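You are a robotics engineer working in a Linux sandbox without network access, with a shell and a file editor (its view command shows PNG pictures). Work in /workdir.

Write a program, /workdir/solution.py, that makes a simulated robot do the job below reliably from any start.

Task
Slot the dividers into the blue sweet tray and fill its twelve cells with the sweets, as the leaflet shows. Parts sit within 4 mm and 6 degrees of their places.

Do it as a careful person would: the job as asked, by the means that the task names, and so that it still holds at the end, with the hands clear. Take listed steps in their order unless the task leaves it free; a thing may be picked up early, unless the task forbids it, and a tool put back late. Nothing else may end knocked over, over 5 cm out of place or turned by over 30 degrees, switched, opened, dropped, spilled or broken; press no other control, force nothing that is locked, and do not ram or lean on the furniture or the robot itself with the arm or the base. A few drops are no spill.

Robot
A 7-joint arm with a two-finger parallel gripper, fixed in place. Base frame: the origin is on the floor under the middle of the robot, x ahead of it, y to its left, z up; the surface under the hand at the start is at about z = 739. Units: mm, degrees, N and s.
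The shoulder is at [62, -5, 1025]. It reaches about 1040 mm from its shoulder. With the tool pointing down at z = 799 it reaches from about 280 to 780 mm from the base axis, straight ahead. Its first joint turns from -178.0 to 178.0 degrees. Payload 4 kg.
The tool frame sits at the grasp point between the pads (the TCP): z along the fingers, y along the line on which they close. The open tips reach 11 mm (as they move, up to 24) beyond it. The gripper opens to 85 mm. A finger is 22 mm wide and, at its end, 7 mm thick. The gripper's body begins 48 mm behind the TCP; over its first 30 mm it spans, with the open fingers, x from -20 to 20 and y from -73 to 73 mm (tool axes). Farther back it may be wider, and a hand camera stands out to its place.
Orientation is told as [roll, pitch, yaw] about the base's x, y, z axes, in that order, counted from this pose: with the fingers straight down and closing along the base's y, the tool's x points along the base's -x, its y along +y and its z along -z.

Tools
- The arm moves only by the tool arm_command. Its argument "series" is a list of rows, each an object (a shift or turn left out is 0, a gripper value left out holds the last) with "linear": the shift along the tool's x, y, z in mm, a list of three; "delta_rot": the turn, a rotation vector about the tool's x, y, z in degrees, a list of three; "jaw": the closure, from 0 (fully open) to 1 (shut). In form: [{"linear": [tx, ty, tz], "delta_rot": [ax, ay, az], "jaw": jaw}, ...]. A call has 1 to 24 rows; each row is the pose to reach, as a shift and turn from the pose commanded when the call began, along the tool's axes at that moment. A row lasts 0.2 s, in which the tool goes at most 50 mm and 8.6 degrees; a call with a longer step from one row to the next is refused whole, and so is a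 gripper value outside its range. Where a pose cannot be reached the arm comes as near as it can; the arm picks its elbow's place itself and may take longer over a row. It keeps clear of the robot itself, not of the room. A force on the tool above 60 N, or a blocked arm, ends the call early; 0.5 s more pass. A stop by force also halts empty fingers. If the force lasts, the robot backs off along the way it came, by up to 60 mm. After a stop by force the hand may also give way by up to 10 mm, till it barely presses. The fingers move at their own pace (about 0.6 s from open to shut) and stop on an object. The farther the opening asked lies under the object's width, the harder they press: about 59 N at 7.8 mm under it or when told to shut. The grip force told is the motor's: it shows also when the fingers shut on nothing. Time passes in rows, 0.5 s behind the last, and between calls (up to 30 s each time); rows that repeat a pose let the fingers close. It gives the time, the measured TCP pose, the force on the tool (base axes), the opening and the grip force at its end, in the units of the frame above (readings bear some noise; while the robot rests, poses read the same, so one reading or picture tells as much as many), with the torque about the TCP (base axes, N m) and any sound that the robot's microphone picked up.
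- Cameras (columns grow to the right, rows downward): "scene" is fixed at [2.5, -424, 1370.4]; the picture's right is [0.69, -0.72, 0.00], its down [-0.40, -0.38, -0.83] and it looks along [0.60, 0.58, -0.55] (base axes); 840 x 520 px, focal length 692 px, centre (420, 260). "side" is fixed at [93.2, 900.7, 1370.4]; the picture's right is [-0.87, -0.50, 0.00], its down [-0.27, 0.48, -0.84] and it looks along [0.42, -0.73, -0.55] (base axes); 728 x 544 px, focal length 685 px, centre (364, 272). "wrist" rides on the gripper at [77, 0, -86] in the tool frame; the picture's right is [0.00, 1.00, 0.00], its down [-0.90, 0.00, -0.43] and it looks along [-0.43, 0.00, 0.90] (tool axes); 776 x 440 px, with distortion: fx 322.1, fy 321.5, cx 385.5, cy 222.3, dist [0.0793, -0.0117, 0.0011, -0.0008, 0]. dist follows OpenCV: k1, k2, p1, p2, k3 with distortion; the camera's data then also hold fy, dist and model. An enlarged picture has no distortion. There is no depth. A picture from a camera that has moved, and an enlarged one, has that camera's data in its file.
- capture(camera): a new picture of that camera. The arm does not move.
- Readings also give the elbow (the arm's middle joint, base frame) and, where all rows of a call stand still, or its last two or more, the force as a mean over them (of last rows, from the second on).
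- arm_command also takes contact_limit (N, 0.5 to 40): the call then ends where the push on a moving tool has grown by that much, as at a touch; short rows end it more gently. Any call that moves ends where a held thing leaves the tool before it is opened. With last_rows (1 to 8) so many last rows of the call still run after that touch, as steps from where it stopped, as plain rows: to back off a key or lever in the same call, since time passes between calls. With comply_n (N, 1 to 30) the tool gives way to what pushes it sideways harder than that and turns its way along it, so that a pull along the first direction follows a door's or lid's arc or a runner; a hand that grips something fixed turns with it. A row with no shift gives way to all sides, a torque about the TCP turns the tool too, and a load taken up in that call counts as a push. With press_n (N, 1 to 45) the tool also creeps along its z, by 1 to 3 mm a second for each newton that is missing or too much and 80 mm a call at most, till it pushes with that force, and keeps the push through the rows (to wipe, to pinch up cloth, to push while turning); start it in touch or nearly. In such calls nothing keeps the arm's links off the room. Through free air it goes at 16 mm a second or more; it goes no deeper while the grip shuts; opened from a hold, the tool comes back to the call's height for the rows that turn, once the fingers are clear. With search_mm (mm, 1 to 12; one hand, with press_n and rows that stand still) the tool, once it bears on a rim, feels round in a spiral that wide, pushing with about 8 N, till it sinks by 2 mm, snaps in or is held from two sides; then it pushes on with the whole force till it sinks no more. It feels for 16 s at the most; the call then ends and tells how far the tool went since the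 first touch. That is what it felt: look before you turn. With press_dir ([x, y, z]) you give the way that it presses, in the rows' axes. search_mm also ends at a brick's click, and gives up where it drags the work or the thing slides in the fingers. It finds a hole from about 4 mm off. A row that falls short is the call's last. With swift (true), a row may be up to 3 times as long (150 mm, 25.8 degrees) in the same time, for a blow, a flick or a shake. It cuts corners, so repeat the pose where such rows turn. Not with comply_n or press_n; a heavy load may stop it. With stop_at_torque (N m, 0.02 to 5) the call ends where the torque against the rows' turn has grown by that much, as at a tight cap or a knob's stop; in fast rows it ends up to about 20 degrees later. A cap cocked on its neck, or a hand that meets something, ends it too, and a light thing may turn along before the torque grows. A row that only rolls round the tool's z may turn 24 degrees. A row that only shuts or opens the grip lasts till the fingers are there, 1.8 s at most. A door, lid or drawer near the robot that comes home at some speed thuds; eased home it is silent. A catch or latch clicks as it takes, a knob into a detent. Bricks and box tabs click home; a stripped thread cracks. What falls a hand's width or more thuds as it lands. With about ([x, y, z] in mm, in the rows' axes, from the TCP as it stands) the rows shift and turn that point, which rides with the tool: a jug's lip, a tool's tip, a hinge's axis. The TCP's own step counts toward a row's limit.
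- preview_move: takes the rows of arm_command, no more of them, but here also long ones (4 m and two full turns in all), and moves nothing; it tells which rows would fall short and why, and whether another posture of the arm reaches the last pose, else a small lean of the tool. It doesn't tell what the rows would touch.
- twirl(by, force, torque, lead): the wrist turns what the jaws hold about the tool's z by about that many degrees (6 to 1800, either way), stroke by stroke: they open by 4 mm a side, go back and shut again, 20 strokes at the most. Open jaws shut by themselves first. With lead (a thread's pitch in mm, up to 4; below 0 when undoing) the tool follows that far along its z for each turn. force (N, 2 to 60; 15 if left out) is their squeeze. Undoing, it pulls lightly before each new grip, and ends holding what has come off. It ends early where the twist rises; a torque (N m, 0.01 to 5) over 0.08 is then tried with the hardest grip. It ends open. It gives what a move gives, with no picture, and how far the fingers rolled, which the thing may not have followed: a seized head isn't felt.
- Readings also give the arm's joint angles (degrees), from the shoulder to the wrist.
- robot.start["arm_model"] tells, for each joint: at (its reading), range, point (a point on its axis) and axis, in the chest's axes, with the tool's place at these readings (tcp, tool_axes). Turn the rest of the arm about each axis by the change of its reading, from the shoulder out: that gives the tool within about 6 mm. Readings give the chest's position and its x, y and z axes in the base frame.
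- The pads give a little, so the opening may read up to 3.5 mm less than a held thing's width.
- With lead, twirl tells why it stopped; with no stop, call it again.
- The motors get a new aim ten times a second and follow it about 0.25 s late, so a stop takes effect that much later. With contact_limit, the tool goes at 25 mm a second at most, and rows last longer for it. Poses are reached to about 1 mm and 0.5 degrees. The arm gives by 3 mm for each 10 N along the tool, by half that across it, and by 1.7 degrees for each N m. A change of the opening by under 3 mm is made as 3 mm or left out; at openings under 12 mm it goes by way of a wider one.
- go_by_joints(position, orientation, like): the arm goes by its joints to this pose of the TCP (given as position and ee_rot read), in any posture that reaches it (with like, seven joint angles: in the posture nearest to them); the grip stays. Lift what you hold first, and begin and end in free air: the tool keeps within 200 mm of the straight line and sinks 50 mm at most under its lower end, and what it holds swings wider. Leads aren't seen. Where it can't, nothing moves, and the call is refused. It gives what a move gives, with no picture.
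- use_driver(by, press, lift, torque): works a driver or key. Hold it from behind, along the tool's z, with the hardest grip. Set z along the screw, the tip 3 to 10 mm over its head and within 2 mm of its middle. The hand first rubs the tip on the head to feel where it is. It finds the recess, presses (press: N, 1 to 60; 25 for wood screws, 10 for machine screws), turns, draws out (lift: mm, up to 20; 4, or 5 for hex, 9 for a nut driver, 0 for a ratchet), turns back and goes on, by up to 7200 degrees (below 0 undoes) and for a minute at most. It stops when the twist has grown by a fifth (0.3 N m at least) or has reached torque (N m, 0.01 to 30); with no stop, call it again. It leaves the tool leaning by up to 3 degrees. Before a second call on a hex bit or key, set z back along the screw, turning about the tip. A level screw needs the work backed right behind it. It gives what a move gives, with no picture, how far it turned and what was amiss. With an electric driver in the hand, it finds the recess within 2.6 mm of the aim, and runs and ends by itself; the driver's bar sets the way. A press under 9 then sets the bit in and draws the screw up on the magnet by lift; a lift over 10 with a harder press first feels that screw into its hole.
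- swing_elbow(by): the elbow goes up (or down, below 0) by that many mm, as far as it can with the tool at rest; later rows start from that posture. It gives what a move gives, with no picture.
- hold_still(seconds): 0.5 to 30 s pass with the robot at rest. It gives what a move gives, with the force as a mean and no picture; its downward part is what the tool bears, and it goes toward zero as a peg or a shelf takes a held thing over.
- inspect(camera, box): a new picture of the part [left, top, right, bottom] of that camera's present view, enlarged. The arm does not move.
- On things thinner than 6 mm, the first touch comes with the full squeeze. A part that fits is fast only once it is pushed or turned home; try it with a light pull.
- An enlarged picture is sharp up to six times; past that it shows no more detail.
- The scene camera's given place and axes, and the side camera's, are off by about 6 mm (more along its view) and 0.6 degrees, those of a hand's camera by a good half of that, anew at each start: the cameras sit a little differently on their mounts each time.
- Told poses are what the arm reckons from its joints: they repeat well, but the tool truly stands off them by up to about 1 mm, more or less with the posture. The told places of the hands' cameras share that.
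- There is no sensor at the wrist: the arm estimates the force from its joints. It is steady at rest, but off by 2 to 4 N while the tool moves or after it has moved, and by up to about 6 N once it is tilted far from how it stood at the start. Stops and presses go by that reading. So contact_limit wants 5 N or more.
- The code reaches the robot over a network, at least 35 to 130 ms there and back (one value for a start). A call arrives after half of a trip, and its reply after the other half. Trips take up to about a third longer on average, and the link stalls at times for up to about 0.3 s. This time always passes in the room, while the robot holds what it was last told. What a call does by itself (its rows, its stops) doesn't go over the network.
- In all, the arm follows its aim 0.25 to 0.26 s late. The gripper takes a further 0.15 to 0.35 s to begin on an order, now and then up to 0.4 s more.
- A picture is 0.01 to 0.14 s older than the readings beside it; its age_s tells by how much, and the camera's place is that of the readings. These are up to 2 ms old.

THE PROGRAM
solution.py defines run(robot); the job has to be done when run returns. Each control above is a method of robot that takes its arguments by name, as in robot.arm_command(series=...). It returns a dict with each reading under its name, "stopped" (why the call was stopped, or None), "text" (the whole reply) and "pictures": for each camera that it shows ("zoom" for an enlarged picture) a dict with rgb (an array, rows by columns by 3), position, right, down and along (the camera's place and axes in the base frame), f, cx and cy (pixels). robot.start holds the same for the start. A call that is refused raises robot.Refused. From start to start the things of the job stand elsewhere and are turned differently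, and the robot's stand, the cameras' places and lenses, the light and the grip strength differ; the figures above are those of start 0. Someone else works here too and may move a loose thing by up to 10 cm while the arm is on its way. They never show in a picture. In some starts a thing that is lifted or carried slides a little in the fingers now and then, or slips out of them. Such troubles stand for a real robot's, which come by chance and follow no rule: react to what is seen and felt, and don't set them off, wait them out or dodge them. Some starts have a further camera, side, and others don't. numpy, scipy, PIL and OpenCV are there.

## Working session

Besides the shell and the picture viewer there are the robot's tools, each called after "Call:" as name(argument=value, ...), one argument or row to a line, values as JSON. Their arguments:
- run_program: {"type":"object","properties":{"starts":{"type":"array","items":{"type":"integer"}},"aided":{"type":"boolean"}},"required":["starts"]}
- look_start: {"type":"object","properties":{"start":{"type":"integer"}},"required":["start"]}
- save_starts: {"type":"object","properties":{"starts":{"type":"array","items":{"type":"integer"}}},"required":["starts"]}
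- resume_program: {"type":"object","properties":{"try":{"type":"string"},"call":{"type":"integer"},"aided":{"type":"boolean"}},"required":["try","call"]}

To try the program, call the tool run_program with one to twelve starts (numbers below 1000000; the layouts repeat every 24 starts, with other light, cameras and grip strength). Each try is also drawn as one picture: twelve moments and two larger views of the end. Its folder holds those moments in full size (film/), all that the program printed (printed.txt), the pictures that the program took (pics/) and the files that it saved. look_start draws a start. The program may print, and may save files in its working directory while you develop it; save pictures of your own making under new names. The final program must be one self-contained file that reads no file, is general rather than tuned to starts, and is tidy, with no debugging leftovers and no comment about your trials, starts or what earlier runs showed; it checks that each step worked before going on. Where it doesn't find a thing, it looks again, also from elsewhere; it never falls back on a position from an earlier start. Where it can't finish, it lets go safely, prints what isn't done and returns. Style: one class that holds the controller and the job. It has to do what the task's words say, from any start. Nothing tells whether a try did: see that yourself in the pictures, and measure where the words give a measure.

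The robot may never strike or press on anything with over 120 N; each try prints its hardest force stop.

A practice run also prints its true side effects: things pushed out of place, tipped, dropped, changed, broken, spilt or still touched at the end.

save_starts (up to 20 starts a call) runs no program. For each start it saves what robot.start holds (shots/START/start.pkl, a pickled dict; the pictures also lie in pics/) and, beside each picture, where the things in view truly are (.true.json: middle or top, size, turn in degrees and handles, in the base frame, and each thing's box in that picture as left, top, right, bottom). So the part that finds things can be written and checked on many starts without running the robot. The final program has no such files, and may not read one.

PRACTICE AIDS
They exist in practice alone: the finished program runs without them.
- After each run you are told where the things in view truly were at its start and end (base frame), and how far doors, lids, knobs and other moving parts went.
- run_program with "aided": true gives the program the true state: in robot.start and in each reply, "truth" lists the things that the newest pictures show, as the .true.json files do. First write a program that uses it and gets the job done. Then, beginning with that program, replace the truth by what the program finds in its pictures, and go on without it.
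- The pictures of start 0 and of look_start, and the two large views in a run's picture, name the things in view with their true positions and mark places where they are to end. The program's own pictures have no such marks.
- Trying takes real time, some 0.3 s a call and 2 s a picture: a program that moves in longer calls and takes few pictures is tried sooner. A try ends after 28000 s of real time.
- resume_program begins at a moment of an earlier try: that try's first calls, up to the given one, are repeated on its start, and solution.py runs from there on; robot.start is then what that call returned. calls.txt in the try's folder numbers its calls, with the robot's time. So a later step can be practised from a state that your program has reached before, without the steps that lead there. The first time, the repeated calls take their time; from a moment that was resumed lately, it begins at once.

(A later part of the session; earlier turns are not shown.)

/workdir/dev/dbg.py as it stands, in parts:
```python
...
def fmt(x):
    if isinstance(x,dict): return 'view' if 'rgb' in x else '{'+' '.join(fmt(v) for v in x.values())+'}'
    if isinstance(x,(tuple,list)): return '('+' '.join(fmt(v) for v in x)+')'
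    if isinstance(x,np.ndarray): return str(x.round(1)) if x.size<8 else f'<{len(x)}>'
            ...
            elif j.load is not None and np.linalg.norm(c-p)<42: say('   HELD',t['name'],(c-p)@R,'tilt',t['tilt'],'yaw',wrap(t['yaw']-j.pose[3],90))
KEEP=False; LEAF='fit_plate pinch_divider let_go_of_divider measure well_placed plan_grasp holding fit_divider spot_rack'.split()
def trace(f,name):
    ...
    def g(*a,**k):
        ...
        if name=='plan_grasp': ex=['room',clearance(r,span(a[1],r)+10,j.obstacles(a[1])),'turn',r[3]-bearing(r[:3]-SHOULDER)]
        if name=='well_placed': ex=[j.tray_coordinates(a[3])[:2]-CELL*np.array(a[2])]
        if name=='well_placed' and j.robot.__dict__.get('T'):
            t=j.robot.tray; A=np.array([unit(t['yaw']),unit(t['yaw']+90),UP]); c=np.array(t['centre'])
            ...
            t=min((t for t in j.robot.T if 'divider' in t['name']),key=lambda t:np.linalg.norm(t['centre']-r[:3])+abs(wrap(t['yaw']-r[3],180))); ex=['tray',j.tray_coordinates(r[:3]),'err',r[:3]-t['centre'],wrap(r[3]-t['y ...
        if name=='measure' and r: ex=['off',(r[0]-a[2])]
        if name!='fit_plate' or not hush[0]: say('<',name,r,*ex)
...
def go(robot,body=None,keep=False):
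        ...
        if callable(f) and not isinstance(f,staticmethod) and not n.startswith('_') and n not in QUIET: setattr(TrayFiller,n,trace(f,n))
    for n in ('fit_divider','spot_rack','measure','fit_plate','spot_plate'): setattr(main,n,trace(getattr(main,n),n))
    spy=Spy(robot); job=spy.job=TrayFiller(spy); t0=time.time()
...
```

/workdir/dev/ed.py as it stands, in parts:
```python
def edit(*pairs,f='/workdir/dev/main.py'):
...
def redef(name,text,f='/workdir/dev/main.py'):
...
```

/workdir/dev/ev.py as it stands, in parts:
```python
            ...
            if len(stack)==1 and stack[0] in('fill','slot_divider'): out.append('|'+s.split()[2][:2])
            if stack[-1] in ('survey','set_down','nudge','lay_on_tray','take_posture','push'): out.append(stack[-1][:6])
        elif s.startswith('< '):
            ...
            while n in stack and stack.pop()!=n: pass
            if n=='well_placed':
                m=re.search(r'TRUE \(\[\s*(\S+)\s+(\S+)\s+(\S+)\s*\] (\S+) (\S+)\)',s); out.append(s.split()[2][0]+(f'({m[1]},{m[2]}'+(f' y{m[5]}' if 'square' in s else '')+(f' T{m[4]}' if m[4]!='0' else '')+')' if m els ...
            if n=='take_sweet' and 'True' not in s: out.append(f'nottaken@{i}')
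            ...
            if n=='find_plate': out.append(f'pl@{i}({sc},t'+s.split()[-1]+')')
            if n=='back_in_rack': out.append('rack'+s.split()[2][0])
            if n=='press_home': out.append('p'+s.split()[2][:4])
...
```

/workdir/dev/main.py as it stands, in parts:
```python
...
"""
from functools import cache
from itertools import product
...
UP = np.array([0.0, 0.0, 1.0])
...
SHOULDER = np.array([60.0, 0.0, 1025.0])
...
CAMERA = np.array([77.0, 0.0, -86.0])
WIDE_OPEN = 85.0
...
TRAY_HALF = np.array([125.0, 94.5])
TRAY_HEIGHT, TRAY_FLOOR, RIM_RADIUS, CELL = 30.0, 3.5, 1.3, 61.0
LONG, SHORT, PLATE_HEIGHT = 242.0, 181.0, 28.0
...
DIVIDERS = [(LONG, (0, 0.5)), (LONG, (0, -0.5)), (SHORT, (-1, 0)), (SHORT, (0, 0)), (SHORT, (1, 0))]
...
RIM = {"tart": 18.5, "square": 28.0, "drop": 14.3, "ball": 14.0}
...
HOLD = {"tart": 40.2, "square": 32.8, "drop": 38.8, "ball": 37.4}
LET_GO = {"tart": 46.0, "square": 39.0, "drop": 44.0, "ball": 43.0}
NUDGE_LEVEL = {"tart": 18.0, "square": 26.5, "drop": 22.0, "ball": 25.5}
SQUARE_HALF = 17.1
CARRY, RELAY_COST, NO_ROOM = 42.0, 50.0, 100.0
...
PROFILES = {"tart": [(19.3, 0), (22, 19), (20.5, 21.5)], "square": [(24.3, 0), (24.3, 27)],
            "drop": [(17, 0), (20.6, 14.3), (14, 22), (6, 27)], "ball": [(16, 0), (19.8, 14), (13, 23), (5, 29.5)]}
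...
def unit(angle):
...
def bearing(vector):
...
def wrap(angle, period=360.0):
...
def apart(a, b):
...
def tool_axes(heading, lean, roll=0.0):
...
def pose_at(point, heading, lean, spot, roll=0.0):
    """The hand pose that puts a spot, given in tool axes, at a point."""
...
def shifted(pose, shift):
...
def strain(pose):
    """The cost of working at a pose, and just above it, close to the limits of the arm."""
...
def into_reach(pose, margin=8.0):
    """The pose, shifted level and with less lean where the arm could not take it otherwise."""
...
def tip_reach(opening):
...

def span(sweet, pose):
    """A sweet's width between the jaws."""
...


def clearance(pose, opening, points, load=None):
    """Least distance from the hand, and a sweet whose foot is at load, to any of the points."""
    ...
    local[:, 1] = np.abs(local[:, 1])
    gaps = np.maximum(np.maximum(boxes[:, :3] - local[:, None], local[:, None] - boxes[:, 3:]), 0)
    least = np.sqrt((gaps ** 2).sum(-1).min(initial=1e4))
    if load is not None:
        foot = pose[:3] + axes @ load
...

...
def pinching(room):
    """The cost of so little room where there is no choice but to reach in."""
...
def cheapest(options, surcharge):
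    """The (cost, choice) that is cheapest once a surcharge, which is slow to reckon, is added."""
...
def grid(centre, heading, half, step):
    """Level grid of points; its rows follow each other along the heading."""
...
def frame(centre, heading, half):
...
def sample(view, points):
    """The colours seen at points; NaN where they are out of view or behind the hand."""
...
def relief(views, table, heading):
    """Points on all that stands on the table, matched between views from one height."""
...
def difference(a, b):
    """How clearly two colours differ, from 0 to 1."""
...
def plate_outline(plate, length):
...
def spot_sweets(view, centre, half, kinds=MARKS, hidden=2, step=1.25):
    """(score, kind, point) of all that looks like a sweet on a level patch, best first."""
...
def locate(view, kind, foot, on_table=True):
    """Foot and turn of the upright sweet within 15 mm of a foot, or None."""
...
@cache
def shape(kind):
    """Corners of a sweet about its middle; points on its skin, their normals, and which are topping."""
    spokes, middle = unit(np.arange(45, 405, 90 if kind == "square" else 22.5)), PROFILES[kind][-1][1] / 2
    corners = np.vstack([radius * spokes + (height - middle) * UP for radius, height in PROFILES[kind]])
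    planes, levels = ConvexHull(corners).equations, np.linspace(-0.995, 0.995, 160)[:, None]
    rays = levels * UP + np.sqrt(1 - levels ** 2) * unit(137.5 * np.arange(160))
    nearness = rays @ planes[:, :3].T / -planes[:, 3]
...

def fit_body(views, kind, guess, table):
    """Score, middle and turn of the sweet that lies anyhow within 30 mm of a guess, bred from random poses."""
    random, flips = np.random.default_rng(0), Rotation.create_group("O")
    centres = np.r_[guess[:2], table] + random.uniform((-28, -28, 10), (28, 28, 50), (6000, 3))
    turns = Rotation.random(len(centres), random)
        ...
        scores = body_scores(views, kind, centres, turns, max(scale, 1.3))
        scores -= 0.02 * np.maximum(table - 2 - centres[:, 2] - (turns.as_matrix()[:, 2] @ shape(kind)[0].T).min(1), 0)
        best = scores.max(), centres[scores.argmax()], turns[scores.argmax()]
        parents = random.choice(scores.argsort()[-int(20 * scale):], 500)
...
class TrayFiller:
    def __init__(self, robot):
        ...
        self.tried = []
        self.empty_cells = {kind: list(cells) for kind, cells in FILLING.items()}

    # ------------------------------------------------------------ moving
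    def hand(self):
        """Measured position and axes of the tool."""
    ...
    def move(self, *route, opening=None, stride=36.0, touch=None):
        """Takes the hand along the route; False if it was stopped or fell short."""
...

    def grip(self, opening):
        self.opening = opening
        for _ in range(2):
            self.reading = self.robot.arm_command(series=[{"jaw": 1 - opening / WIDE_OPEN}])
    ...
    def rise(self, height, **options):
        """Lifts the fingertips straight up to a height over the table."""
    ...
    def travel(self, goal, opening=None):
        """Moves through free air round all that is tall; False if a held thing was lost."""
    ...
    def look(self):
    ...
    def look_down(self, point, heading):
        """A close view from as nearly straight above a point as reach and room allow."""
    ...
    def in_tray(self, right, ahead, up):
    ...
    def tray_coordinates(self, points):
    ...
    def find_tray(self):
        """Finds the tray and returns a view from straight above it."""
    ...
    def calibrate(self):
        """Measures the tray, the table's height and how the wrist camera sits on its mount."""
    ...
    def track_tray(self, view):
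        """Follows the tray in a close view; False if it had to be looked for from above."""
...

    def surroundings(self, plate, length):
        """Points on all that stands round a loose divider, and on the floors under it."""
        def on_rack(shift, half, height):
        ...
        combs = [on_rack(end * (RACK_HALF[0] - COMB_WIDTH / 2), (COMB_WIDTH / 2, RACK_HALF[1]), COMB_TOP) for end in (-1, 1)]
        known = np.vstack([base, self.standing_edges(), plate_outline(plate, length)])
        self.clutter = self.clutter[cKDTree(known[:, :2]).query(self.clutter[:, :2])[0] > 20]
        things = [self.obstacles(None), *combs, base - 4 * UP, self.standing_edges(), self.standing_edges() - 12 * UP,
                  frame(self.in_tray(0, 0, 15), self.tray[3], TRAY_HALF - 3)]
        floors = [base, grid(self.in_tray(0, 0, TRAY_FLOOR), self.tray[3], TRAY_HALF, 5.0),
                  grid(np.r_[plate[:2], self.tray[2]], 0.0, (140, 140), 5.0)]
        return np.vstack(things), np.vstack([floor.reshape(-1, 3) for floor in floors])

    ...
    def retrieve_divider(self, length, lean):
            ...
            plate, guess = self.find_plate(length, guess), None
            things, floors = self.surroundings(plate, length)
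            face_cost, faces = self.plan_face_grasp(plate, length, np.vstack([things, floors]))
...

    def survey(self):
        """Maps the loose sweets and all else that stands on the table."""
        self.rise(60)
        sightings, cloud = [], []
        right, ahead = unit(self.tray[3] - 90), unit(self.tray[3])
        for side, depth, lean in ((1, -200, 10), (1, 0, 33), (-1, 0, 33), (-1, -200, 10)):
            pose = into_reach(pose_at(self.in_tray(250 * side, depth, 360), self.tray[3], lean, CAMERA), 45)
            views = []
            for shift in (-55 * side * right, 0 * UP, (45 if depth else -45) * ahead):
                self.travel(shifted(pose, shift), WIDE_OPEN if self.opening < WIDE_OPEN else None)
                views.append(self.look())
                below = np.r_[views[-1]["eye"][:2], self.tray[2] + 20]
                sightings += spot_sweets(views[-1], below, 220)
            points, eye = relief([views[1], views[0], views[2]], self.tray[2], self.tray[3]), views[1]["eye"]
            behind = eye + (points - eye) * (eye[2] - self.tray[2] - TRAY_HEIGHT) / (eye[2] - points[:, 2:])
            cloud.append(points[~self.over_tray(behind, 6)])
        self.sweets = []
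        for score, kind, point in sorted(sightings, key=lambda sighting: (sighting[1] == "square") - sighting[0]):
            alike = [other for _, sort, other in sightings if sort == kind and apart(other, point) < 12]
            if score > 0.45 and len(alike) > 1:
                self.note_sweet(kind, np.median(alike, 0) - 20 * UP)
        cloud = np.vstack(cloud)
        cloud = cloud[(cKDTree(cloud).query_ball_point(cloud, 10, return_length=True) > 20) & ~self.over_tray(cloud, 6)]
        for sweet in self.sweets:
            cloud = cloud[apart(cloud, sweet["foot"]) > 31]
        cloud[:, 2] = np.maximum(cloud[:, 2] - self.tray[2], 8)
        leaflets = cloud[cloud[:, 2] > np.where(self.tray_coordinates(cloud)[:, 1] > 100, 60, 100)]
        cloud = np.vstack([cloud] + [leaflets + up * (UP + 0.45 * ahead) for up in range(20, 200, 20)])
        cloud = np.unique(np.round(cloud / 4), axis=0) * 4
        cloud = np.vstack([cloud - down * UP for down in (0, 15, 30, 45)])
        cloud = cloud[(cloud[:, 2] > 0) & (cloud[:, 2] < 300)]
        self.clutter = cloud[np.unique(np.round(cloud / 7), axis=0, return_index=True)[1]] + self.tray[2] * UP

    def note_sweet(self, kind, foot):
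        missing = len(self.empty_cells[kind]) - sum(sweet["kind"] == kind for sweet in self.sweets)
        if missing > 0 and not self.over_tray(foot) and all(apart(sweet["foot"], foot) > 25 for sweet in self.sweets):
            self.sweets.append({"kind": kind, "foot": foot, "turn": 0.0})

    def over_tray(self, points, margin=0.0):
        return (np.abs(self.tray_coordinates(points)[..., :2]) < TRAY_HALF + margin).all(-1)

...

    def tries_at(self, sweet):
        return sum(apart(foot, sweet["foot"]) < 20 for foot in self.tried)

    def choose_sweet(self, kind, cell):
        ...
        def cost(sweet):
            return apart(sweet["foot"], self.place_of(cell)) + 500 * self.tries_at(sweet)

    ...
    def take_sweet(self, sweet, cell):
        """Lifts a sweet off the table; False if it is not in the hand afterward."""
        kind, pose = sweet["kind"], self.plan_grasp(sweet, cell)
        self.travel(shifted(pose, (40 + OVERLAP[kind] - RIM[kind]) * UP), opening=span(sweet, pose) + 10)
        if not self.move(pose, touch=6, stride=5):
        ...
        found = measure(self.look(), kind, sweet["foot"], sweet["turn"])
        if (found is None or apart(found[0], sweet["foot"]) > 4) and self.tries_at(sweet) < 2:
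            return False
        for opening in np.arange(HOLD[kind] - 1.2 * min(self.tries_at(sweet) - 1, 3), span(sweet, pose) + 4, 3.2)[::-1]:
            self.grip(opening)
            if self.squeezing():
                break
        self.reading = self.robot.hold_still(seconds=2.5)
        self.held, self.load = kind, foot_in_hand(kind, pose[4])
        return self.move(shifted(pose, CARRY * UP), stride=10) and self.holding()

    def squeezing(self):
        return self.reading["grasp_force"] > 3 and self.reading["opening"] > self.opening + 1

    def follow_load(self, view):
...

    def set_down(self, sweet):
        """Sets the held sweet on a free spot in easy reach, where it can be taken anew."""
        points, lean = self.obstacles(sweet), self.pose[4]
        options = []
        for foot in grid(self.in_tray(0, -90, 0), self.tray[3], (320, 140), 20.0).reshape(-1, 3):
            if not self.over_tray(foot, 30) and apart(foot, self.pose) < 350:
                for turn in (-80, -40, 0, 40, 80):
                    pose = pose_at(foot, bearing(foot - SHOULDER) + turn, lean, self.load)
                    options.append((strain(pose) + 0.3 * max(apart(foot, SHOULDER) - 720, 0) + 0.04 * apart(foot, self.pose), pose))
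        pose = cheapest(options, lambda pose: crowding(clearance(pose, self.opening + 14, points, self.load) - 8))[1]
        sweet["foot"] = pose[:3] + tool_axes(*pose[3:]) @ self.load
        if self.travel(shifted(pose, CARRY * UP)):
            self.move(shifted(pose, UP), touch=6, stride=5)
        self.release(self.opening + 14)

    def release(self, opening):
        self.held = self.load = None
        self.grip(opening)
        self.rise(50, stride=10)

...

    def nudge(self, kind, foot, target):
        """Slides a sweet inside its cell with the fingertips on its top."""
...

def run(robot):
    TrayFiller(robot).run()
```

```bash
cd /workdir/dev; python - <<'E'
from ed import *
s=open('main.py').read()
a=s.index('    def survey(self):'); b=s.index('    def over_tray(')
s=s[:a]+'''    def survey(self):
        """Maps the loose sweets and all else that stands on the table."""
        self.rise(60)
        sightings, cloud, views = [], [], []
        right, ahead = unit(self.tray[3] - 90), unit(self.tray[3])
        for side, depth, lean in ((1, -200, 10), (1, 0, 33), (-1, 0, 33), (-1, -200, 10)):
            pose = into_reach(pose_at(self.in_tray(250 * side, depth, 360), self.tray[3], lean, CAMERA), 45)
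            for shift in (-55 * side * right, 0 * UP, (45 if depth else -45) * ahead):
                self.travel(shifted(pose, shift), WIDE_OPEN if self.opening < WIDE_OPEN else None)
                views.append(self.look())
                sightings += spot_sweets(views[-1], np.r_[views[-1]["eye"][:2], self.tray[2] + 20], 220)
            points, eye = relief([views[-2], views[-3], views[-1]], self.tray[2], self.tray[3]), views[-2]["eye"]
            behind = eye + (points - eye) * (eye[2] - self.tray[2] - TRAY_HEIGHT) / (eye[2] - points[:, 2:])
            cloud.append(points[~self.over_tray(behind, 6)])
        self.surveys[1:], self.sweets = [views], []
        for score, kind, point in sorted(sightings, key=lambda sighting: (sighting[1] == "square") - sighting[0]):
            alike = [other for _, sort, other in sightings if sort == kind and apart(other, point) < 12]
            if score > 0.45 and len(alike) > 1:
                self.note_sweet(kind, np.median(alike, 0) - 20 * UP)
        self.map_clutter(np.vstack(cloud))

    def map_clutter(self, cloud):
        """Keeps the points that are on neither tray nor sweets, filled in downward and up the leaflets."""
        cloud = cloud[(cKDTree(cloud).query_ball_point(cloud, 10, return_length=True) > 20) & ~self.over_tray(cloud, 6)]
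        for sweet in self.sweets:
            cloud = cloud[apart(cloud, sweet["foot"]) > 31]
        cloud[:, 2] = np.maximum(cloud[:, 2] - self.tray[2], 8)
        leaflets = cloud[cloud[:, 2] > np.where(self.tray_coordinates(cloud)[:, 1] > 100, 60, 100)]
        cloud = np.vstack([cloud] + [leaflets + up * (UP + 0.45 * unit(self.tray[3])) for up in range(20, 200, 20)])
        cloud = np.unique(np.round(cloud / 4), axis=0) * 4
        cloud = np.vstack([cloud - down * UP for down in (0, 15, 30, 45)])
        cloud = cloud[(cloud[:, 2] > 0) & (cloud[:, 2] < 300)]
        self.clutter = cloud[np.unique(np.round(cloud / 7), axis=0, return_index=True)[1]] + self.tray[2] * UP

    def vacant(self, kind):
        return [cell for cell in FILLING[kind] if cell not in self.filled]

    def missing(self, kind):
        return len(self.vacant(kind)) > sum(sweet["kind"] == kind for sweet in self.sweets)

    def note_sweet(self, kind, foot):
        if self.missing(kind) and not self.over_tray(foot) and all(apart(sweet["foot"], foot) > 25 for sweet in self.sweets):
            self.sweets.append({"kind": kind, "foot": foot, "turn": 0.0})

'''+s[b:]
a=s.index('    def nudge(self'); b=s.index('\n\ndef run(robot)')
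s=s[:a]+'''    def nudge(self, kind, top, shift, twist=0.0):
        """Slides and turns a sweet with the fingertips on its top: by touch, or by height if it is soft."""
        heading = self.tray[3] + wrap(bearing(shift) + 90 - self.tray[3], 180)

        def pose(point, turned, lean):
            return pose_at(point, turned, lean, np.array([-9 * np.sign(lean), 0, tip_reach(16)]))

        turned, lean = min(product((heading, self.tray[3]), range(0, 51, 5)),
                           key=lambda way: strain(pose(top, *way)) + way[1] + 0.1 * abs(way[0] - heading))
        first = pose(top, turned, lean)
        self.travel(shifted(first, 15 * UP), opening=16)
        self.move(shifted(first, 2 * UP), touch=5, stride=4)
        touched = not self.move(shifted(first, (-3.5 if kind == "tart" else -9) * UP), touch=5, stride=1)
        depth = first[2] - self.pose[2] + 1.2 * touched
        self.move(shifted(first, -depth * UP), pose(top + shift - depth * UP, turned + twist, lean), stride=1.5)
        self.rise(50, stride=10)

    def cell_empty(self, view, cell):
        """Whether all that shows of a cell's floor is smooth."""
        floor = grid(self.place_of(cell), self.tray[3], (24, 24), 1.0)
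        mouth = self.tray_coordinates(floor + (view["eye"] - floor) * PLATE_HEIGHT / (view["eye"] - floor)[..., 2:])
        in_sight = (np.abs(mouth[..., :2] - CELL * np.array(cell)) < 23).all(-1)
        slope = ndimage.gaussian_gradient_magnitude(np.log(sample(view, floor)[..., 0] + 25), 1.0, truncate=2)
        return np.mean(slope[in_sight] > 0.1) < 0.08

    def look_into(self, cell, heading):
        view = self.look_down(self.place_of(cell, 0), heading)
        return view if self.track_tray(view) else self.look_down(self.place_of(cell, 0), self.tray[3])

    def misplacement(self, kind, cell, foot, turn):
        """How far a sweet sits off its place, as a share of the 4 mm and 6 degrees that are allowed."""
        return max(apart(foot, self.place_of(cell)) / 4, (kind == "square") * abs(wrap(turn - self.tray[3], 90)) / 6)

    def settle(self, kind, cell):
        """Checks that a sweet stands upright in its cell, centres it if need be, and notes how well it sits."""
        self.filled.pop(cell, None)
        for nudges in range(5):
            found = locate(self.look_into(cell, self.pose[3]), kind, self.place_of(cell), False)
            if found is None:
                return False
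            off = self.misplacement(kind, cell, *found)
            if off < 0.7 or nudges == 4:
                self.filled[cell] = off
                return True
            self.nudge(kind, found[0] + HEIGHT[kind] * UP, self.place_of(cell) - found[0],
                       (kind == "square") * wrap(self.tray[3] - found[1], 90))

    def check_cells(self, kinds):
        """Looks into all cells and settles the sweets of these kinds; returns where something lies amiss."""
        doubtful = []
        for side in (-1, 1):
            view = self.look_into((side, 0), self.tray[3])
            for kind, cell in ((kind, cell) for kind in FILLING for cell in FILLING[kind] if cell[0] * side > 0):
                found = cell in self.filled and locate(view, kind, self.place_of(cell), False)
                if self.misplacement(kind, cell, *found) > 0.8 if found else cell in self.filled or not self.cell_empty(view, cell):
                    doubtful.append((kind, cell))
        return [self.place_of(cell) for kind, cell in doubtful if not (kind in kinds and self.settle(kind, cell))]

    def fill(self, kind):
        """Puts a sweet into the next empty cell for its kind."""
        vacant = self.vacant(kind)
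        for attempt in range(1, 11):
            cell = self.vacant(kind)[0]
            sweet = self.choose_sweet(kind, cell)
            if sweet and self.take_sweet(sweet, cell):
                if self.opening > HOLD[kind] or self.plan_placing(kind, cell, self.pose[4])[0] > RELAY_COST * attempt:
                    sweet["foot"] = self.set_down(sweet, self.pose[4])
                    continue
                self.sweets = [other for other in self.sweets if other is not sweet]
                if self.put_sweet(kind, cell) and self.settle(kind, cell):
                    return
                self.let_go()
            elif sweet:
                self.release(self.opening + 12)
            self.take_stock(kind)
            if len(self.vacant(kind)) < len(vacant):
                return
        raise RuntimeError(f"a {kind} could not be put in its cell")

    # ------------------------------------------------------------ a sweet that has fallen

    def take_stock(self, kind):
        """Finds out anew where the sweets are, and gets back one of this kind that cannot be taken as it lies."""
        self.survey()
        awkward = [sweet["foot"] for sweet in self.sweets if sweet["kind"] == kind and self.tries_at(sweet["foot"]) > 2]
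        self.sweets = [sweet for sweet in self.sweets if not any(sweet["foot"] is foot for foot in awkward[:1])]
        if self.missing(kind):
            amiss = self.check_cells([kind])
            new = [point for point in spot_arrivals(self.surveys[0], self.surveys[-1], self.in_tray(0, -80, 15))
                   if not self.over_tray(point, 5) and all(apart(sweet["foot"], point) > 22 for sweet in self.sweets)]
            if self.missing(kind):
                self.retrieve_sweet(kind, awkward[:1] + amiss + new[:3])

    def find_body(self, kind, guesses):
        """Middle and turn of a sweet that lies anyhow near one of the guesses, or None."""
        known = [sweet["foot"] for sweet in self.sweets] + [self.place_of(cell) for cell in self.filled]
        for guess in guesses:
            foot, out = np.r_[guess[:2], self.tray[2]], bearing(guess - SHOULDER)
            views = [self.look_down(foot + 60 * unit(out + turn), out) for turn in (120, 0, -120)]
            if self.over_tray(foot):
                self.track_tray(min(views, key=lambda view: apart(view["eye"], self.tray)))
            score, *body = max((fit_body(views, kind, foot, known, seed) for seed in range(3)), key=lambda fit: fit[0])
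            if score > 0.55:
                return body
        return None

    def plan_body_grasp(self, kind, centre, turn, points):
        """The cost of the best grasp on a sweet that lies anyhow; its pose, the width there and the opening."""
        up, out = turn.apply(UP), bearing(centre - SHOULDER)
        waist = (RIM[kind] - HEIGHT[kind] / 2) * (kind != "square") * up
        skin, options = turn.apply(shape(kind, 2000)[1]) - waist, []
        for heading, lean in product(out + np.arange(-105, 106, 5.0), (-40, -30, -15, 0, 8, 15, 30, 40, 50)):
            axes = tool_axes(heading, lean)
            x, y, z = np.abs(turn.inv().apply(axes[:, 1]))
            skew, upset = np.degrees(np.arccos(np.clip([max(x, y, z) if kind == "square" else max(np.hypot(x, y), z),
                                                        -axes[:, 2] @ up], -1, 1)))
            cost = strain(pose_at(centre, heading, lean, 15 * UP)) + 1.5 * skew + 0.2 * upset
            _, across, along = (skin @ axes)[np.abs(skin @ axes[:, 0]) < 11].T
            for depth in np.arange(along.min() + 5.5, 11, 2.5):
                width, higher = (np.ptp(across[along < depth - back]) for back in (1, 4.5))
                pose = pose_at(centre + waist, heading, lean, (tip_reach(width) - depth) * UP)
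                options += [(cost + 60 * (width / higher - 1) + 3 * (width - higher) ** 2 - depth - slack + 20, (pose, width, width + slack))
                            for slack in (10, 4, 1)]
        return cheapest(options, lambda grasp: pinching(min(clearance(shifted(grasp[0], lift * UP), grasp[2], points) for lift in (0, 20))))

    def retrieve_sweet(self, kind, guesses):
        """Stands a sweet that has tipped over, or lies on something, upright on a free spot."""
        for _ in range(8):
            body = self.find_body(kind, guesses)
            if body is None:
                return
            centre, turn = body
            skin, foot, guesses = centre + turn.apply(shape(kind)[1]), np.r_[centre[:2], self.tray[2]], [centre]
            if turn.apply(UP)[2] > 0.95 and skin[:, 2].min() < foot[2] + 7 and not self.over_tray(foot) and self.tries_at(foot) < 3:
                self.note_sweet(kind, foot)
                self.clutter = self.clutter[apart(self.clutter, foot) > 31]
                return
            things, floors = self.surroundings(skin)
            cost, (pose, width, opening) = self.plan_body_grasp(kind, centre, turn, np.vstack([things, floors]))
            shifts = grid(0 * UP, 0.0, (14, 14), 0.5).reshape(-1, 3)
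            shift = shifts[cKDTree(things[:, :2]).query((centre + shifts)[:, :2])[0].argmax()]
            if cost > NO_ROOM and np.linalg.norm(shift) > 2:
                self.nudge(kind, np.r_[centre[:2], skin[:, 2].max()], shift)
                continue
            self.travel(shifted(pose, 40 * UP), opening=opening)
            if self.move(pose, touch=6, stride=4) or self.pose[2] < pose[2] + 3:
                self.pinch(width - 3.8 if kind == "tart" else width - 14)
                guesses.insert(0, self.stand_up(kind, centre, turn))
            self.rise(60, stride=10)

    def stand_up(self, kind, centre, turn):
        """Lifts the sweet between the pads and sets it down as upright as the hand allows; returns where."""
        position, axes = self.hand()
        corners, up = turn.apply(shape(kind)[0]) @ axes, turn.apply(UP) @ axes
        lean, roll = min(product(range(-40, 56, 5), (-45, 0, 45)),
                         key=lambda way: np.linalg.norm(tool_axes(0, *way)[2] - up) + 0.003 * np.hypot(*way))
        level = tool_axes(0, lean, roll)[2]
        self.held, self.load = kind, (centre - position) @ axes + ((corners @ level).min() - abs(roll) / 8) * level
        self.move(shifted(self.pose, (CARRY + 15) * UP), stride=8)
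        return self.set_down(None, lean, roll) if self.held else centre

    # ------------------------------------------------------------ the job

    def let_go(self):
        """Sets down what the hand still holds, and lifts the hand clear."""
        if self.held:
            self.rise(CARRY + 20, stride=10)
        if self.held == "divider":
            self.load = self.load - PLATE_HEIGHT * tool_axes(0, self.pose[4])[2]
            self.lay_on_tray(0, self.pose[4], 25)
        elif self.held:
            self.set_down(None, self.pose[4])
        self.rise(50)

    def undone(self):
        """What is left of the job, in words."""
        left = [f"{len(DIVIDERS) - len(self.slotted)} dividers to slot in"] * (len(self.slotted) < len(DIVIDERS))
        left += [f"{len(self.vacant(kind))} {kind}s to put in" for kind in FILLING if self.vacant(kind)]
        return left + [f"a {kind} to centre" for kind in FILLING for cell in FILLING[kind] if self.filled.get(cell, 0) > 1]

    def work(self):
        if not any(self.calibrate() for _ in range(3)):
            raise RuntimeError("the tray could not be measured")
        for length, place in DIVIDERS:
            self.slot_divider(length, (self.side * place[0], place[1]))
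        self.surveys.clear()
        self.survey()
        for _ in range(3):
            for kind in FILLING:
                while self.vacant(kind):
                    self.fill(kind)
            if not self.check_cells(FILLING):
                break
        self.find_tray()

    def run(self):
        try:
            self.work()
        except (RuntimeError, self.robot.Refused) as trouble:
            print(f"Stopped: {trouble}.")
            if self.mount.any():
                with suppress(RuntimeError, self.robot.Refused):
                    self.let_go()
        print("Not done: " + ", ".join(self.undone()) if self.undone() else "The tray is filled.")
'''+s[b:]
open('main.py','w').write(s)
edit('from functools import cache','from contextlib import suppress\nfrom functools import cache',
'        self.empty_cells = {kind: list(cells) for kind, cells in FILLING.items()}\n','        self.surveys = []\n        self.filled = {}\n',
'NUDGE_LEVEL = {"tart": 18.0, "square": 26.5, "drop": 22.0, "ball": 25.5}\n','',
'RIM = {','HEIGHT = {"tart": 21.5, "square": 27.0, "drop": 27.0, "ball": 29.5}\nRIM = {',
'def shape(kind):','def shape(kind, count=160):','22.5)), PROFILES[kind][-1][1] / 2','22.5)), HEIGHT[kind] / 2','0.995, 160)','0.995, count)','np.arange(160))','np.arange(count))',
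'''    gaps = np.maximum(np.maximum(boxes[:, :3] - local[:, None], local[:, None] - boxes[:, 3:]), 0)
    least = np.sqrt((gaps ** 2).sum(-1).min(initial=1e4))
''','''    gaps = np.maximum(boxes[:, :3] - local[:, None], local[:, None] - boxes[:, 3:])
    least = np.sqrt((np.maximum(gaps, 0) ** 2).sum(-1).min(initial=1e4)) or gaps.max(-1).min()
''',
'''def fit_body(views, kind, guess, table):
    """Score, middle and turn of the sweet that lies anyhow within 30 mm of a guess, bred from random poses."""
    random, flips = np.random.default_rng(0), Rotation.create_group("O")
    centres = np.r_[guess[:2], table] + random''','''def fit_body(views, kind, foot, others, seed):
    """Score, middle and turn of the sweet that lies anyhow near a point of the table, bred from random poses."""
    random, flips = np.random.default_rng(seed), Rotation.create_group("O")
    centres = foot + random''',
'''        scores -= 0.02 * np.maximum(table - 2 - centres[:, 2] - (turns.as_matrix()[:, 2] @ shape(kind)[0].T).min(1), 0)
''','''        overlaps = [foot[2] - 2 - centres[:, 2] - (turns.as_matrix()[:, 2] @ shape(kind)[0].T).min(1)]
        overlaps += [24 - np.linalg.norm(centres - other - 13 * UP, axis=1) for other in others]
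        scores -= 0.03 * np.maximum(overlaps, 0).sum(0)
''',
'''@cache
def shape(''','''def spot_arrivals(earlier, later, centre):
    """Points on a level where something stands out that earlier views from the same places lack, clearest first."""
    points, scores = grid(centre, 0.0, (500, 500), 2.0), []
    for before, view in zip(earlier, later):
        rgb = sample(view, points)
        around = [np.roll(rgb, step, (0, 1)) for step in product((-13, 0, 13), repeat=2) if any(step)]
        score = np.minimum(difference(rgb, sample(before, points)), np.median(difference(rgb, np.array(around)), 0))
        scores.append(np.ma.array(cv2.blur(score, (13, 13)), mask=np.isnan(rgb[..., 0]) | (apart(points, view["eye"]) > 280)))
    score = np.ma.mean(np.ma.stack(scores), 0).filled(0)
    peaks = (score > 0.25) & (score == ndimage.maximum_filter(score, 21))
    return points[peaks][np.argsort(-score[peaks])]


@cache
def shape(''',
'''    def grip(self, opening):
        self.opening = opening
''','''    def grip(self, opening):
        self.opening = opening = min(opening, WIDE_OPEN)
''',
'''    def tries_at(self, sweet):
        return sum(apart(foot, sweet["foot"]) < 20 for foot in self.tried)''','''    def tries_at(self, foot):
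        return sum(apart(other, foot) < 20 for other in self.tried)''',
'500 * self.tries_at(sweet)','500 * self.tries_at(sweet["foot"])',
'''        kind, pose = sweet["kind"], self.plan_grasp(sweet, cell)
''','''        kind, pose, tries = sweet["kind"], self.plan_grasp(sweet, cell), self.tries_at(sweet["foot"])
''',
'''and self.tries_at(sweet) < 2:''','and tries < 2:',
'''        for opening in np.arange(HOLD[kind] - 1.2 * min(self.tries_at(sweet) - 1, 3), span(sweet, pose) + 4, 3.2)[::-1]:
            self.grip(opening)
            if self.squeezing():
                break
        self.reading = self.robot.hold_still(seconds=2.5)
''','''        self.pinch(HOLD[kind] - 1.2 * min(tries - 1, 3))
''',
'''    def squeezing(self):
        return self.reading["grasp_force"] > 3 and self.reading["opening"] > self.opening + 1
''','''    def pinch(self, least):
        """Closes the jaws step by step till they squeeze, or reach the least opening, and lets them come to rest."""
        for opening in np.arange(least, max(self.opening - 6, least + 1), 3.2)[::-1]:
            self.grip(opening)
            if self.reading["grasp_force"] > 3 and self.reading["opening"] > opening + 1:
                break
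        self.reading = self.robot.hold_still(seconds=2.5)
''',
'''    def set_down(self, sweet):
        """Sets the held sweet on a free spot in easy reach, where it can be taken anew."""
        points, lean = self.obstacles(sweet), self.pose[4]
        options = []
''','''    def set_down(self, sweet, lean, roll=0.0):
        """Sets the held sweet on a free spot in easy reach, where it can be taken anew; returns the spot."""
        points, options = self.obstacles(sweet), []
''','+ turn, lean, self.load)\n                    options','+ turn, lean, self.load, roll)\n                    options',
'''        sweet["foot"] = pose[:3] + tool_axes(*pose[3:]) @ self.load
        if self.travel(shifted(pose, CARRY * UP)):
            self.move(shifted(pose, UP), touch=6, stride=5)
        self.release(self.opening + 14)

    def release(self, opening):
        self.held = self.load = None
        self.grip(opening)
''','''        foot = pose[:3] + tool_axes(*pose[3:]) @ self.load
        if self.travel(shifted(pose, CARRY * UP)):
            self.move(shifted(pose, UP), touch=6, stride=5)
        self.release(self.opening + 14, abs(roll))
        return foot

    def release(self, opening, draw_back=0.0):
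        self.held = self.load = None
        self.grip(opening)
        if draw_back:
            self.move(shifted(self.pose, -draw_back * self.aim[1][:, 2]), stride=8)
''',
'''    def surroundings(self, plate, length):
        """Points on all that stands round a loose divider, and on the floors under it."""''','''    def surroundings(self, outline):
        """Points on all that stands round a fallen thing, and on the floors under it."""''',
'self.standing_edges(), plate_outline(plate, length)])','self.standing_edges(), outline])',
'''                  frame(self.in_tray(0, 0, 15), self.tray[3], TRAY_HALF - 3)]
''','''                  frame(self.in_tray(0, 0, 15), self.tray[3], TRAY_HALF - 3)]
        things += [self.place_of(cell, TRAY_FLOOR + HEIGHT[kind] / 2) + shape(kind)[1] @ tool_axes(self.tray[3], 180).T
                   for kind in FILLING for cell in FILLING[kind] if cell in self.filled]
''',
'grid(np.r_[plate[:2], self.tray[2]], 0.0, (140, 140), 5.0)','grid(np.r_[outline.mean(0)[:2], self.tray[2]], 0.0, (140, 140), 5.0)',
'self.surroundings(plate, length)','self.surroundings(plate_outline(plate, length))')
edit("LEAF='fit_plate","LEAF='misplacement plan_body_grasp pinch fit_plate","name=='well_placed': ex","name=='misplacement': ex","name=='well_placed' and","name=='misplacement' and","QUIET='","QUIET='vacant missing look_into undone work ",
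"        if name=='measure' and r","""        if name=='find_body' and r and j.robot.__dict__.get('T'):
            t=min((t for t in j.robot.T if a[1] in t['name']),key=lambda t:np.linalg.norm(t['centre']-r[0]),default=None); ex=['at',j.tray_coordinates(r[0])]+(['err',r[0]-t['centre'],'tilt',t['tilt']] if t and apart(t['centre'],r[0])<25 else [])
        if name=='measure' and r""","'fit_plate','spot_plate')","'fit_plate','spot_plate','fit_body')",
"    if isinstance(x,(tuple,list))","    if isinstance(x,Rotation): u=x.apply(UP); return f'R{np.degrees(np.arccos(u[2])):.0f}/{bearing(u):.0f}'\n    if isinstance(x,(tuple,list))",f='dbg.py')
edit("n=='well_placed'","n=='misplacement' and 'settle' in stack","out.append(s.split()[2][0]+(f'({m[1]}","out.append('FT'[float(s.split()[2])<0.7]+(f'({m[1]}",
"'take_posture','push')","'take_posture','push','stand_up')","            if n=='back_in_rack'","""            if n=='find_body':
                m=re.search(r'R(\\d+)/.* at \\[\\s*(\\S+)\\s+(\\S+)',s); out.append(f'B{m[1]}'+('c' if abs(float(m[2]))<125 and abs(float(m[3]))<95 else '')+('/'+s.split()[-1] if 'tilt' in s else '')+f'@{i}' if m else f'nobody@{i}')
            if n=='back_in_rack'""",f='ev.py')
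E
sed -n '/def lay_on_tray/,/def push/p' main.py; grep -n "self.load" main.py | sed -n 1,16p | cut -c1-150
```

```text
    def lay_on_tray(self, aside, lean, roll):
        """Lays the held divider flat across the tray, where a finger gets under it; returns its pose or None."""
        pose = pose_at(self.in_tray(aside * self.side, CROSSWISE, GRID_TOP + 2), self.tray[3], lean, self.load, roll * self.side)
        if not self.travel(into_reach(shifted(pose, 25 * UP), -5)):
            return None
        self.move(pose, touch=7, stride=4)
        self.release(50)
        return np.r_[self.in_tray(PLATE_HEIGHT / 2 * self.side, CROSSWISE, GRID_TOP + 1), self.tray[3], 0, 0]

    def push(self, first, last):
764:        self.load = None
842:            return min(clearance(pose, widest, tall, self.load) for pose in poses)
993:        self.held, self.load = "divider", load
1001:            spot = self.load + corner @ tool_axes(heading, lean)
1006:            camera_ahead = tool_axes(0, lean)[0] @ (CAMERA - self.load)
1020:        return self.held and (position + axes @ self.load)[2] - self.tray[2] < GRID_TOP + 7
1039:        load = self.load
1060:                self.load = self.load - PLATE_HEIGHT * tool_axes(0, lean)[2]
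1176:        pose = pose_at(stand, self.tray[3], 0, self.load)
1180:        self.held = self.load = None
1195:        pose = pose_at(self.in_tray(aside * self.side, CROSSWISE, GRID_TOP + 2), self.tray[3], lean, self.load, roll * self.side)
1362:        self.held, self.load = kind, foot_in_hand(kind, pose[4])
1376:        foot = position + axes @ self.load
1381:            self.load = self.load + (slid - ray * (slid @ ray) / (ray @ ray)) @ axes * [1, 0, 1]
1392:            self.held = self.load = None
1401:                    pose = pose_at(foot, bearing(foot - SHOULDER) + turn, lean, self.load, roll)
```

```bash
cd /workdir/dev; python - <<'E'
from ed import *
edit('''        things += [self.place_of(cell, TRAY_FLOOR + HEIGHT[kind] / 2) + shape(kind)[1] @ tool_axes(self.tray[3], 180).T
''','''        turn = Rotation.from_euler("z", self.tray[3], degrees=True)
        things += [self.place_of(cell, TRAY_FLOOR + HEIGHT[kind] / 2) + turn.apply(shape(kind)[1])
''','max(self.opening - 6, least + 1)','max(self.opening - 3, least + 1)',
'''        return self.set_down(None, lean, roll) if self.held else centre
''','''        if self.held:
            return self.set_down(None, lean, roll)
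        self.release(self.opening + 12)
        return centre
''',
'''            if turn.apply(UP)[2] > 0.95 and skin[:, 2].min() < foot[2] + 7 and not self.over_tray(foot) and self.tries_at(foot) < 3:
                self.note_sweet(kind, foot)
                self.clutter = self.clutter[apart(self.clutter, foot) > 31]
                return
''','''            upright = turn.apply(UP)[2] > 0.97 and skin[:, 2].min() < foot[2] + 8
            if upright and self.adopt(kind, foot, bearing(turn.apply(unit(0.0)))):
                return
''',
'''            self.rise(60, stride=10)

    def stand_up(''','''            self.rise(60, stride=10)
        raise RuntimeError(f"a {kind} that has fallen could not be set upright")

    def adopt(self, kind, foot, turn):
        """Takes an upright sweet as it stands, if that is in a cell of its own or on the table."""
        for cell in self.vacant(kind):
            if self.misplacement(kind, cell, foot, turn) < 0.7:
                self.filled[cell] = 0.7
                return True
        if self.over_tray(foot) or self.tries_at(foot) > 2:
            return False
        self.note_sweet(kind, foot)
        self.clutter = self.clutter[apart(self.clutter, foot) > 31]
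        return True

    def stand_up(''')
E
cat > sdrop.py <<'E'
import sys; sys.path.insert(0,'/workdir/dev')
import numpy as np
CHANCE={'tart':0.7,'square':0.7,'drop':1,'ball':1}
def rig(j,rng):
    from dbg import say
    st={'d':None}; real=j.robot.r.arm_command
    class R:
        def __getattr__(s,n): return getattr(base,n)
        def arm_command(s,series,**k):
            if st['d'] is not None and j.held:
                ds=[np.linalg.norm((j.aim[1]@r.get('linear',[0,0,0]))[:2]) for r in series]
                if ds[-1]>25:
                    i=min(int(np.searchsorted(ds,st['d'])),len(series)-2); st['d']=None
                    rows=[dict(r) for r in series[:i+3]]
                    for r in rows[i:]: r['jaw']=1-(j.opening+14)/85
                    say('DROP',ds[i],'of',ds[-1]); real(series=rows); r=real(series=[{'jaw':1-j.opening/85}]); r['stopped']='the held thing left the tool'; return r
            return real(series=series,**k)
    base=j.robot.r; j.robot.r=R(); return st
def body(j):
    from dbg import say
    rng=np.random.default_rng(); st=rig(j,rng); fill=j.fill
    def f(kind):
        st['d']=rng.uniform(20,120) if rng.random()<CHANCE[kind] else None
        try: fill(kind)
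        except RuntimeError as e: say('FAIL',str(e)); print(e); j.let_go(); j.filled[j.vacant(kind)[0]]=2; j.check_cells=lambda kinds,c=j.check_cells: c(kinds) if len(kinds)==1 else []
    j.fill=f; j.run()
def run(robot):
    import dbg; dbg.go(robot,body,True)
E
cp sdrop.py ../solution.py; cat > t_pg.py <<'E'
from t_land import *
for c in cases(['034']):
    if not c['tilt']: continue
    V=[rv(c['run'],n) for n in c['caps']]; j=TrayFiller.__new__(TrayFiller); j.tray=V[0][1]['tray']; V=[v[0] for v in V]
    j.clutter=np.zeros((0,3)); j.sweets=[]; j.filled={}; j.slot=0; j.slotted=DIVIDERS; j.rack=np.r_[j.in_tray(0,-220,33),j.tray[3]]
    p=j.in_tray(*c['xyz']); p[2]=j.tray[2]; s,m,R=max((fit_body(V,c['kind'],p,[],q) for q in range(2)),key=lambda f:f[0]); t=time.time()
    th,fl=j.surroundings(m+R.apply(shape(c['kind'])[1])); cost,(pose,w,o)=j.plan_body_grasp(c['kind'],m,R,np.vstack([th,fl]))
    print(c['run'][-3:],c['kind'],c['where'],c['tilt'],f"s{s:.2f} cost {cost:.0f} head-up {wrap(pose[3]-bearing(R.apply(UP))):.0f} lean {pose[4]:.0f} w {w:.1f} o {o:.1f} tipz {(pose[:3]+tool_axes(*pose[3:])[:,2]*tip_reach(w))[2]-j.tray[2]:.1f} {time.time()-t:.1f}s")
E
export OMP_NUM_THREADS=1; timeout 500 python t_pg.py
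```

```text
212 tart tray 145.0 s0.85 cost 89 head-up 16 lean 15 w 39.4 o 49.4 tipz 31.5 37.0s
214 tart table 83.0 s0.74 cost 15 head-up 177 lean 50 w 43.1 o 53.1 tipz 16.8 0.3s
214 square table 90.0 s0.73 cost 42 head-up 87 lean 0 w 28.7 o 38.7 tipz 17.3 1.8s
214 square table 90.0 s0.75 cost 21 head-up 1 lean -15 w 35.6 o 45.6 tipz 9.4 0.3s
215 square tray 13.0 s0.77 cost 11 head-up -8 lean 0 w 35.0 o 45.0 tipz 37.5 0.4s
215 square table 90.0 s0.78 cost 22 head-up 178 lean 30 w 35.3 o 45.3 tipz 13.1 0.4s
216 tart table 180.0 s0.70 cost 52 head-up -179 lean 0 w 42.7 o 52.7 tipz 5.7 11.3s
216 square tray 90.0 s0.71 cost 50 head-up 87 lean 0 w 28.0 o 38.0 tipz 36.8 6.4s
217 tart table 83.0 s0.70 cost 54 head-up 166 lean 30 w 43.7 o 53.7 tipz 17.5 1.5s
217 square tray 90.0 s0.80 cost 49 head-up 88 lean 8 w 28.2 o 38.2 tipz 39.4 5.4s
218 tart table 84.0 s0.74 cost 14 head-up 180 lean 30 w 43.6 o 53.6 tipz 14.0 0.3s
218 tart tray 83.0 s0.81 cost 47 head-up -90 lean 0 w 22.3 o 32.3 tipz 36.3 10.3s
218 square tray 90.0 s0.68 cost 36 head-up 172 lean 15 w 37.7 o 47.7 tipz 14.8 1.7s/workdir/dev/main.py:1573: RuntimeWarning: divide by zero encountered in scalar divide
  options += [(cost + 60 * (width / higher - 1) + 3 * (width - higher) ** 2 - depth - slack + 20, (pose, width, width + slack))
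```

```bash
cd /workdir/dev; python - <<'E'
from ed import *
redef('plan_body_grasp','''    def plan_body_grasp(self, kind, centre, turn, points):
        """The cost of the best grasp on a sweet that lies anyhow; its pose, the width there and the opening."""
        def tightness(grasp):
            pose, width, opening = grasp
            return pinching(min(clearance(shifted(pose, lift * UP), gap, points)
                                for lift, gap in ((0, width), (0, opening), (20, opening))))

        skin, options = centre + turn.apply(shape(kind, 2000)[1]), []
        for heading, lean in product(bearing(centre - SHOULDER) + np.arange(-105, 106, 5.0), (-40, -30, -15, 0, 8, 15, 30, 40, 50)):
            axes = tool_axes(heading, lean)
            x, y, z = np.abs(turn.inv().apply(axes[:, 1]))
            skew = np.degrees(np.arccos(min(max(x, y, z) if kind == "square" else max(np.hypot(x, y), z), 1)))
            cost = strain(pose_at(centre, heading, lean, 15 * UP)) + 1.5 * skew + 0.6 * righting(turn.apply(UP) @ axes)[0]
            for aim in (centre, centre + 6 * UP):
                _, across, along = ((skin - aim) @ axes)[np.abs((skin - aim) @ axes[:, 0]) < 11].T
                for overlap in np.arange(5.5, 11 - along.min(), 2.5):
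                    width, higher = (np.ptp(across[along < along.min() + overlap - back]) for back in (1, 4.5))
                    pose = pose_at(aim, heading, lean, (tip_reach(width) - along.min() - overlap) * UP)
                    options += [(cost + 300 / overlap + 4 * (width - higher) ** 2 - slack, (pose, width, width + slack))
                                for slack in (10, 4, 1) if width - higher < 5]
        grasp = cheapest(options, tightness)[1]
        return tightness(grasp), grasp
''')
edit('''        """The cost of the best grasp on a sweet that lies anyhow; its pose, the width there and the opening."""''','''        """How tight the best grasp on a sweet that lies anyhow is; its pose, the width there and the opening."""''',
'''def span(sweet, pose):''','''def righting(up):
    """The cost, lean and roll of setting down a held thing, whose up is given in tool axes, most nearly upright."""
    ways = np.array(list(product(range(-40, 56, 5), (-45, 0, 45))))
    levels = Rotation.from_euler("XY", ways[:, ::-1] * [1, -1], degrees=True).as_matrix()[:, 2] * [1, -1, -1]
    costs = np.degrees(np.arccos(np.clip(levels @ up, -1, 1))) + 0.15 * np.linalg.norm(ways, axis=1)
    return costs.min(), *ways[costs.argmin()]


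def span(sweet, pose):''',
'''        corners, up = turn.apply(shape(kind)[0]) @ axes, turn.apply(UP) @ axes
        lean, roll = min(product(range(-40, 56, 5), (-45, 0, 45)),
                         key=lambda way: np.linalg.norm(tool_axes(0, *way)[2] - up) + 0.003 * np.hypot(*way))
        level = tool_axes(0, lean, roll)[2]
''','''        _, lean, roll = righting(turn.apply(UP) @ axes)
        corners, level = turn.apply(shape(kind)[0]) @ axes, tool_axes(0, lean, roll)[2]
''',
'''            cost, (pose, width, opening) = self.plan_body_grasp(kind, centre, turn, np.vstack([things, floors]))
''','''            points = np.vstack([things[apart(things, centre) < things[:, 2] - foot[2] + 110], floors[apart(floors, centre) < 45]])
            cost, (pose, width, opening) = self.plan_body_grasp(kind, centre, turn, points)
''')
edit("np.vstack([th,fl])","np.vstack([th[apart(th,m)<140],fl[apart(fl,m)<45]])",f='t_pg.py')
E
export OMP_NUM_THREADS=1; timeout 500 python t_pg.py | cut -c1-100
```

```text
212 tart tray 145.0 s0.85 cost 5 head-up 31 lean 50 w 40.8 o 41.8 tipz 32.1 7.9s
214 tart table 83.0 s0.74 cost 0 head-up 177 lean 50 w 43.1 o 53.1 tipz 17.0 0.6s
214 square table 90.0 s0.73 cost 15 head-up -3 lean -15 w 40.8 o 50.8 tipz 15.7 3.1s
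214 square table 90.0 s0.75 cost 0 head-up 1 lean -15 w 35.6 o 45.6 tipz 9.4 0.6s
215 square tray 13.0 s0.77 cost 0 head-up -8 lean 0 w 35.0 o 45.0 tipz 37.5 0.6s
215 square table 90.0 s0.78 cost 0 head-up 178 lean 40 w 35.3 o 45.3 tipz 18.7 0.6s
216 tart table 180.0 s0.70 cost 4 head-up -14 lean -40 w 42.6 o 52.6 tipz 12.0 0.6s
216 square tray 90.0 s0.71 cost 2 head-up 92 lean 8 w 27.9 o 37.9 tipz 37.6 3.9s
217 tart table 83.0 s0.70 cost 10 head-up 111 lean 50 w 28.9 o 29.9 tipz 31.2 2.6s
217 square tray 90.0 s0.80 cost 0 head-up 3 lean 8 w 36.0 o 46.0 tipz 37.8 4.0s
218 tart table 84.0 s0.74 cost 0 head-up 180 lean 40 w 43.6 o 53.6 tipz 13.5 0.6s
218 tart tray 83.0 s0.81 cost 5 head-up -90 lean 0 w 22.3 o 32.3 tipz 36.3 7.0s
218 square tray 90.0 s0.68 cost 12 head-up -178 lean 15 w 34.8 o 44.8 tipz 37.2 8.7s
```

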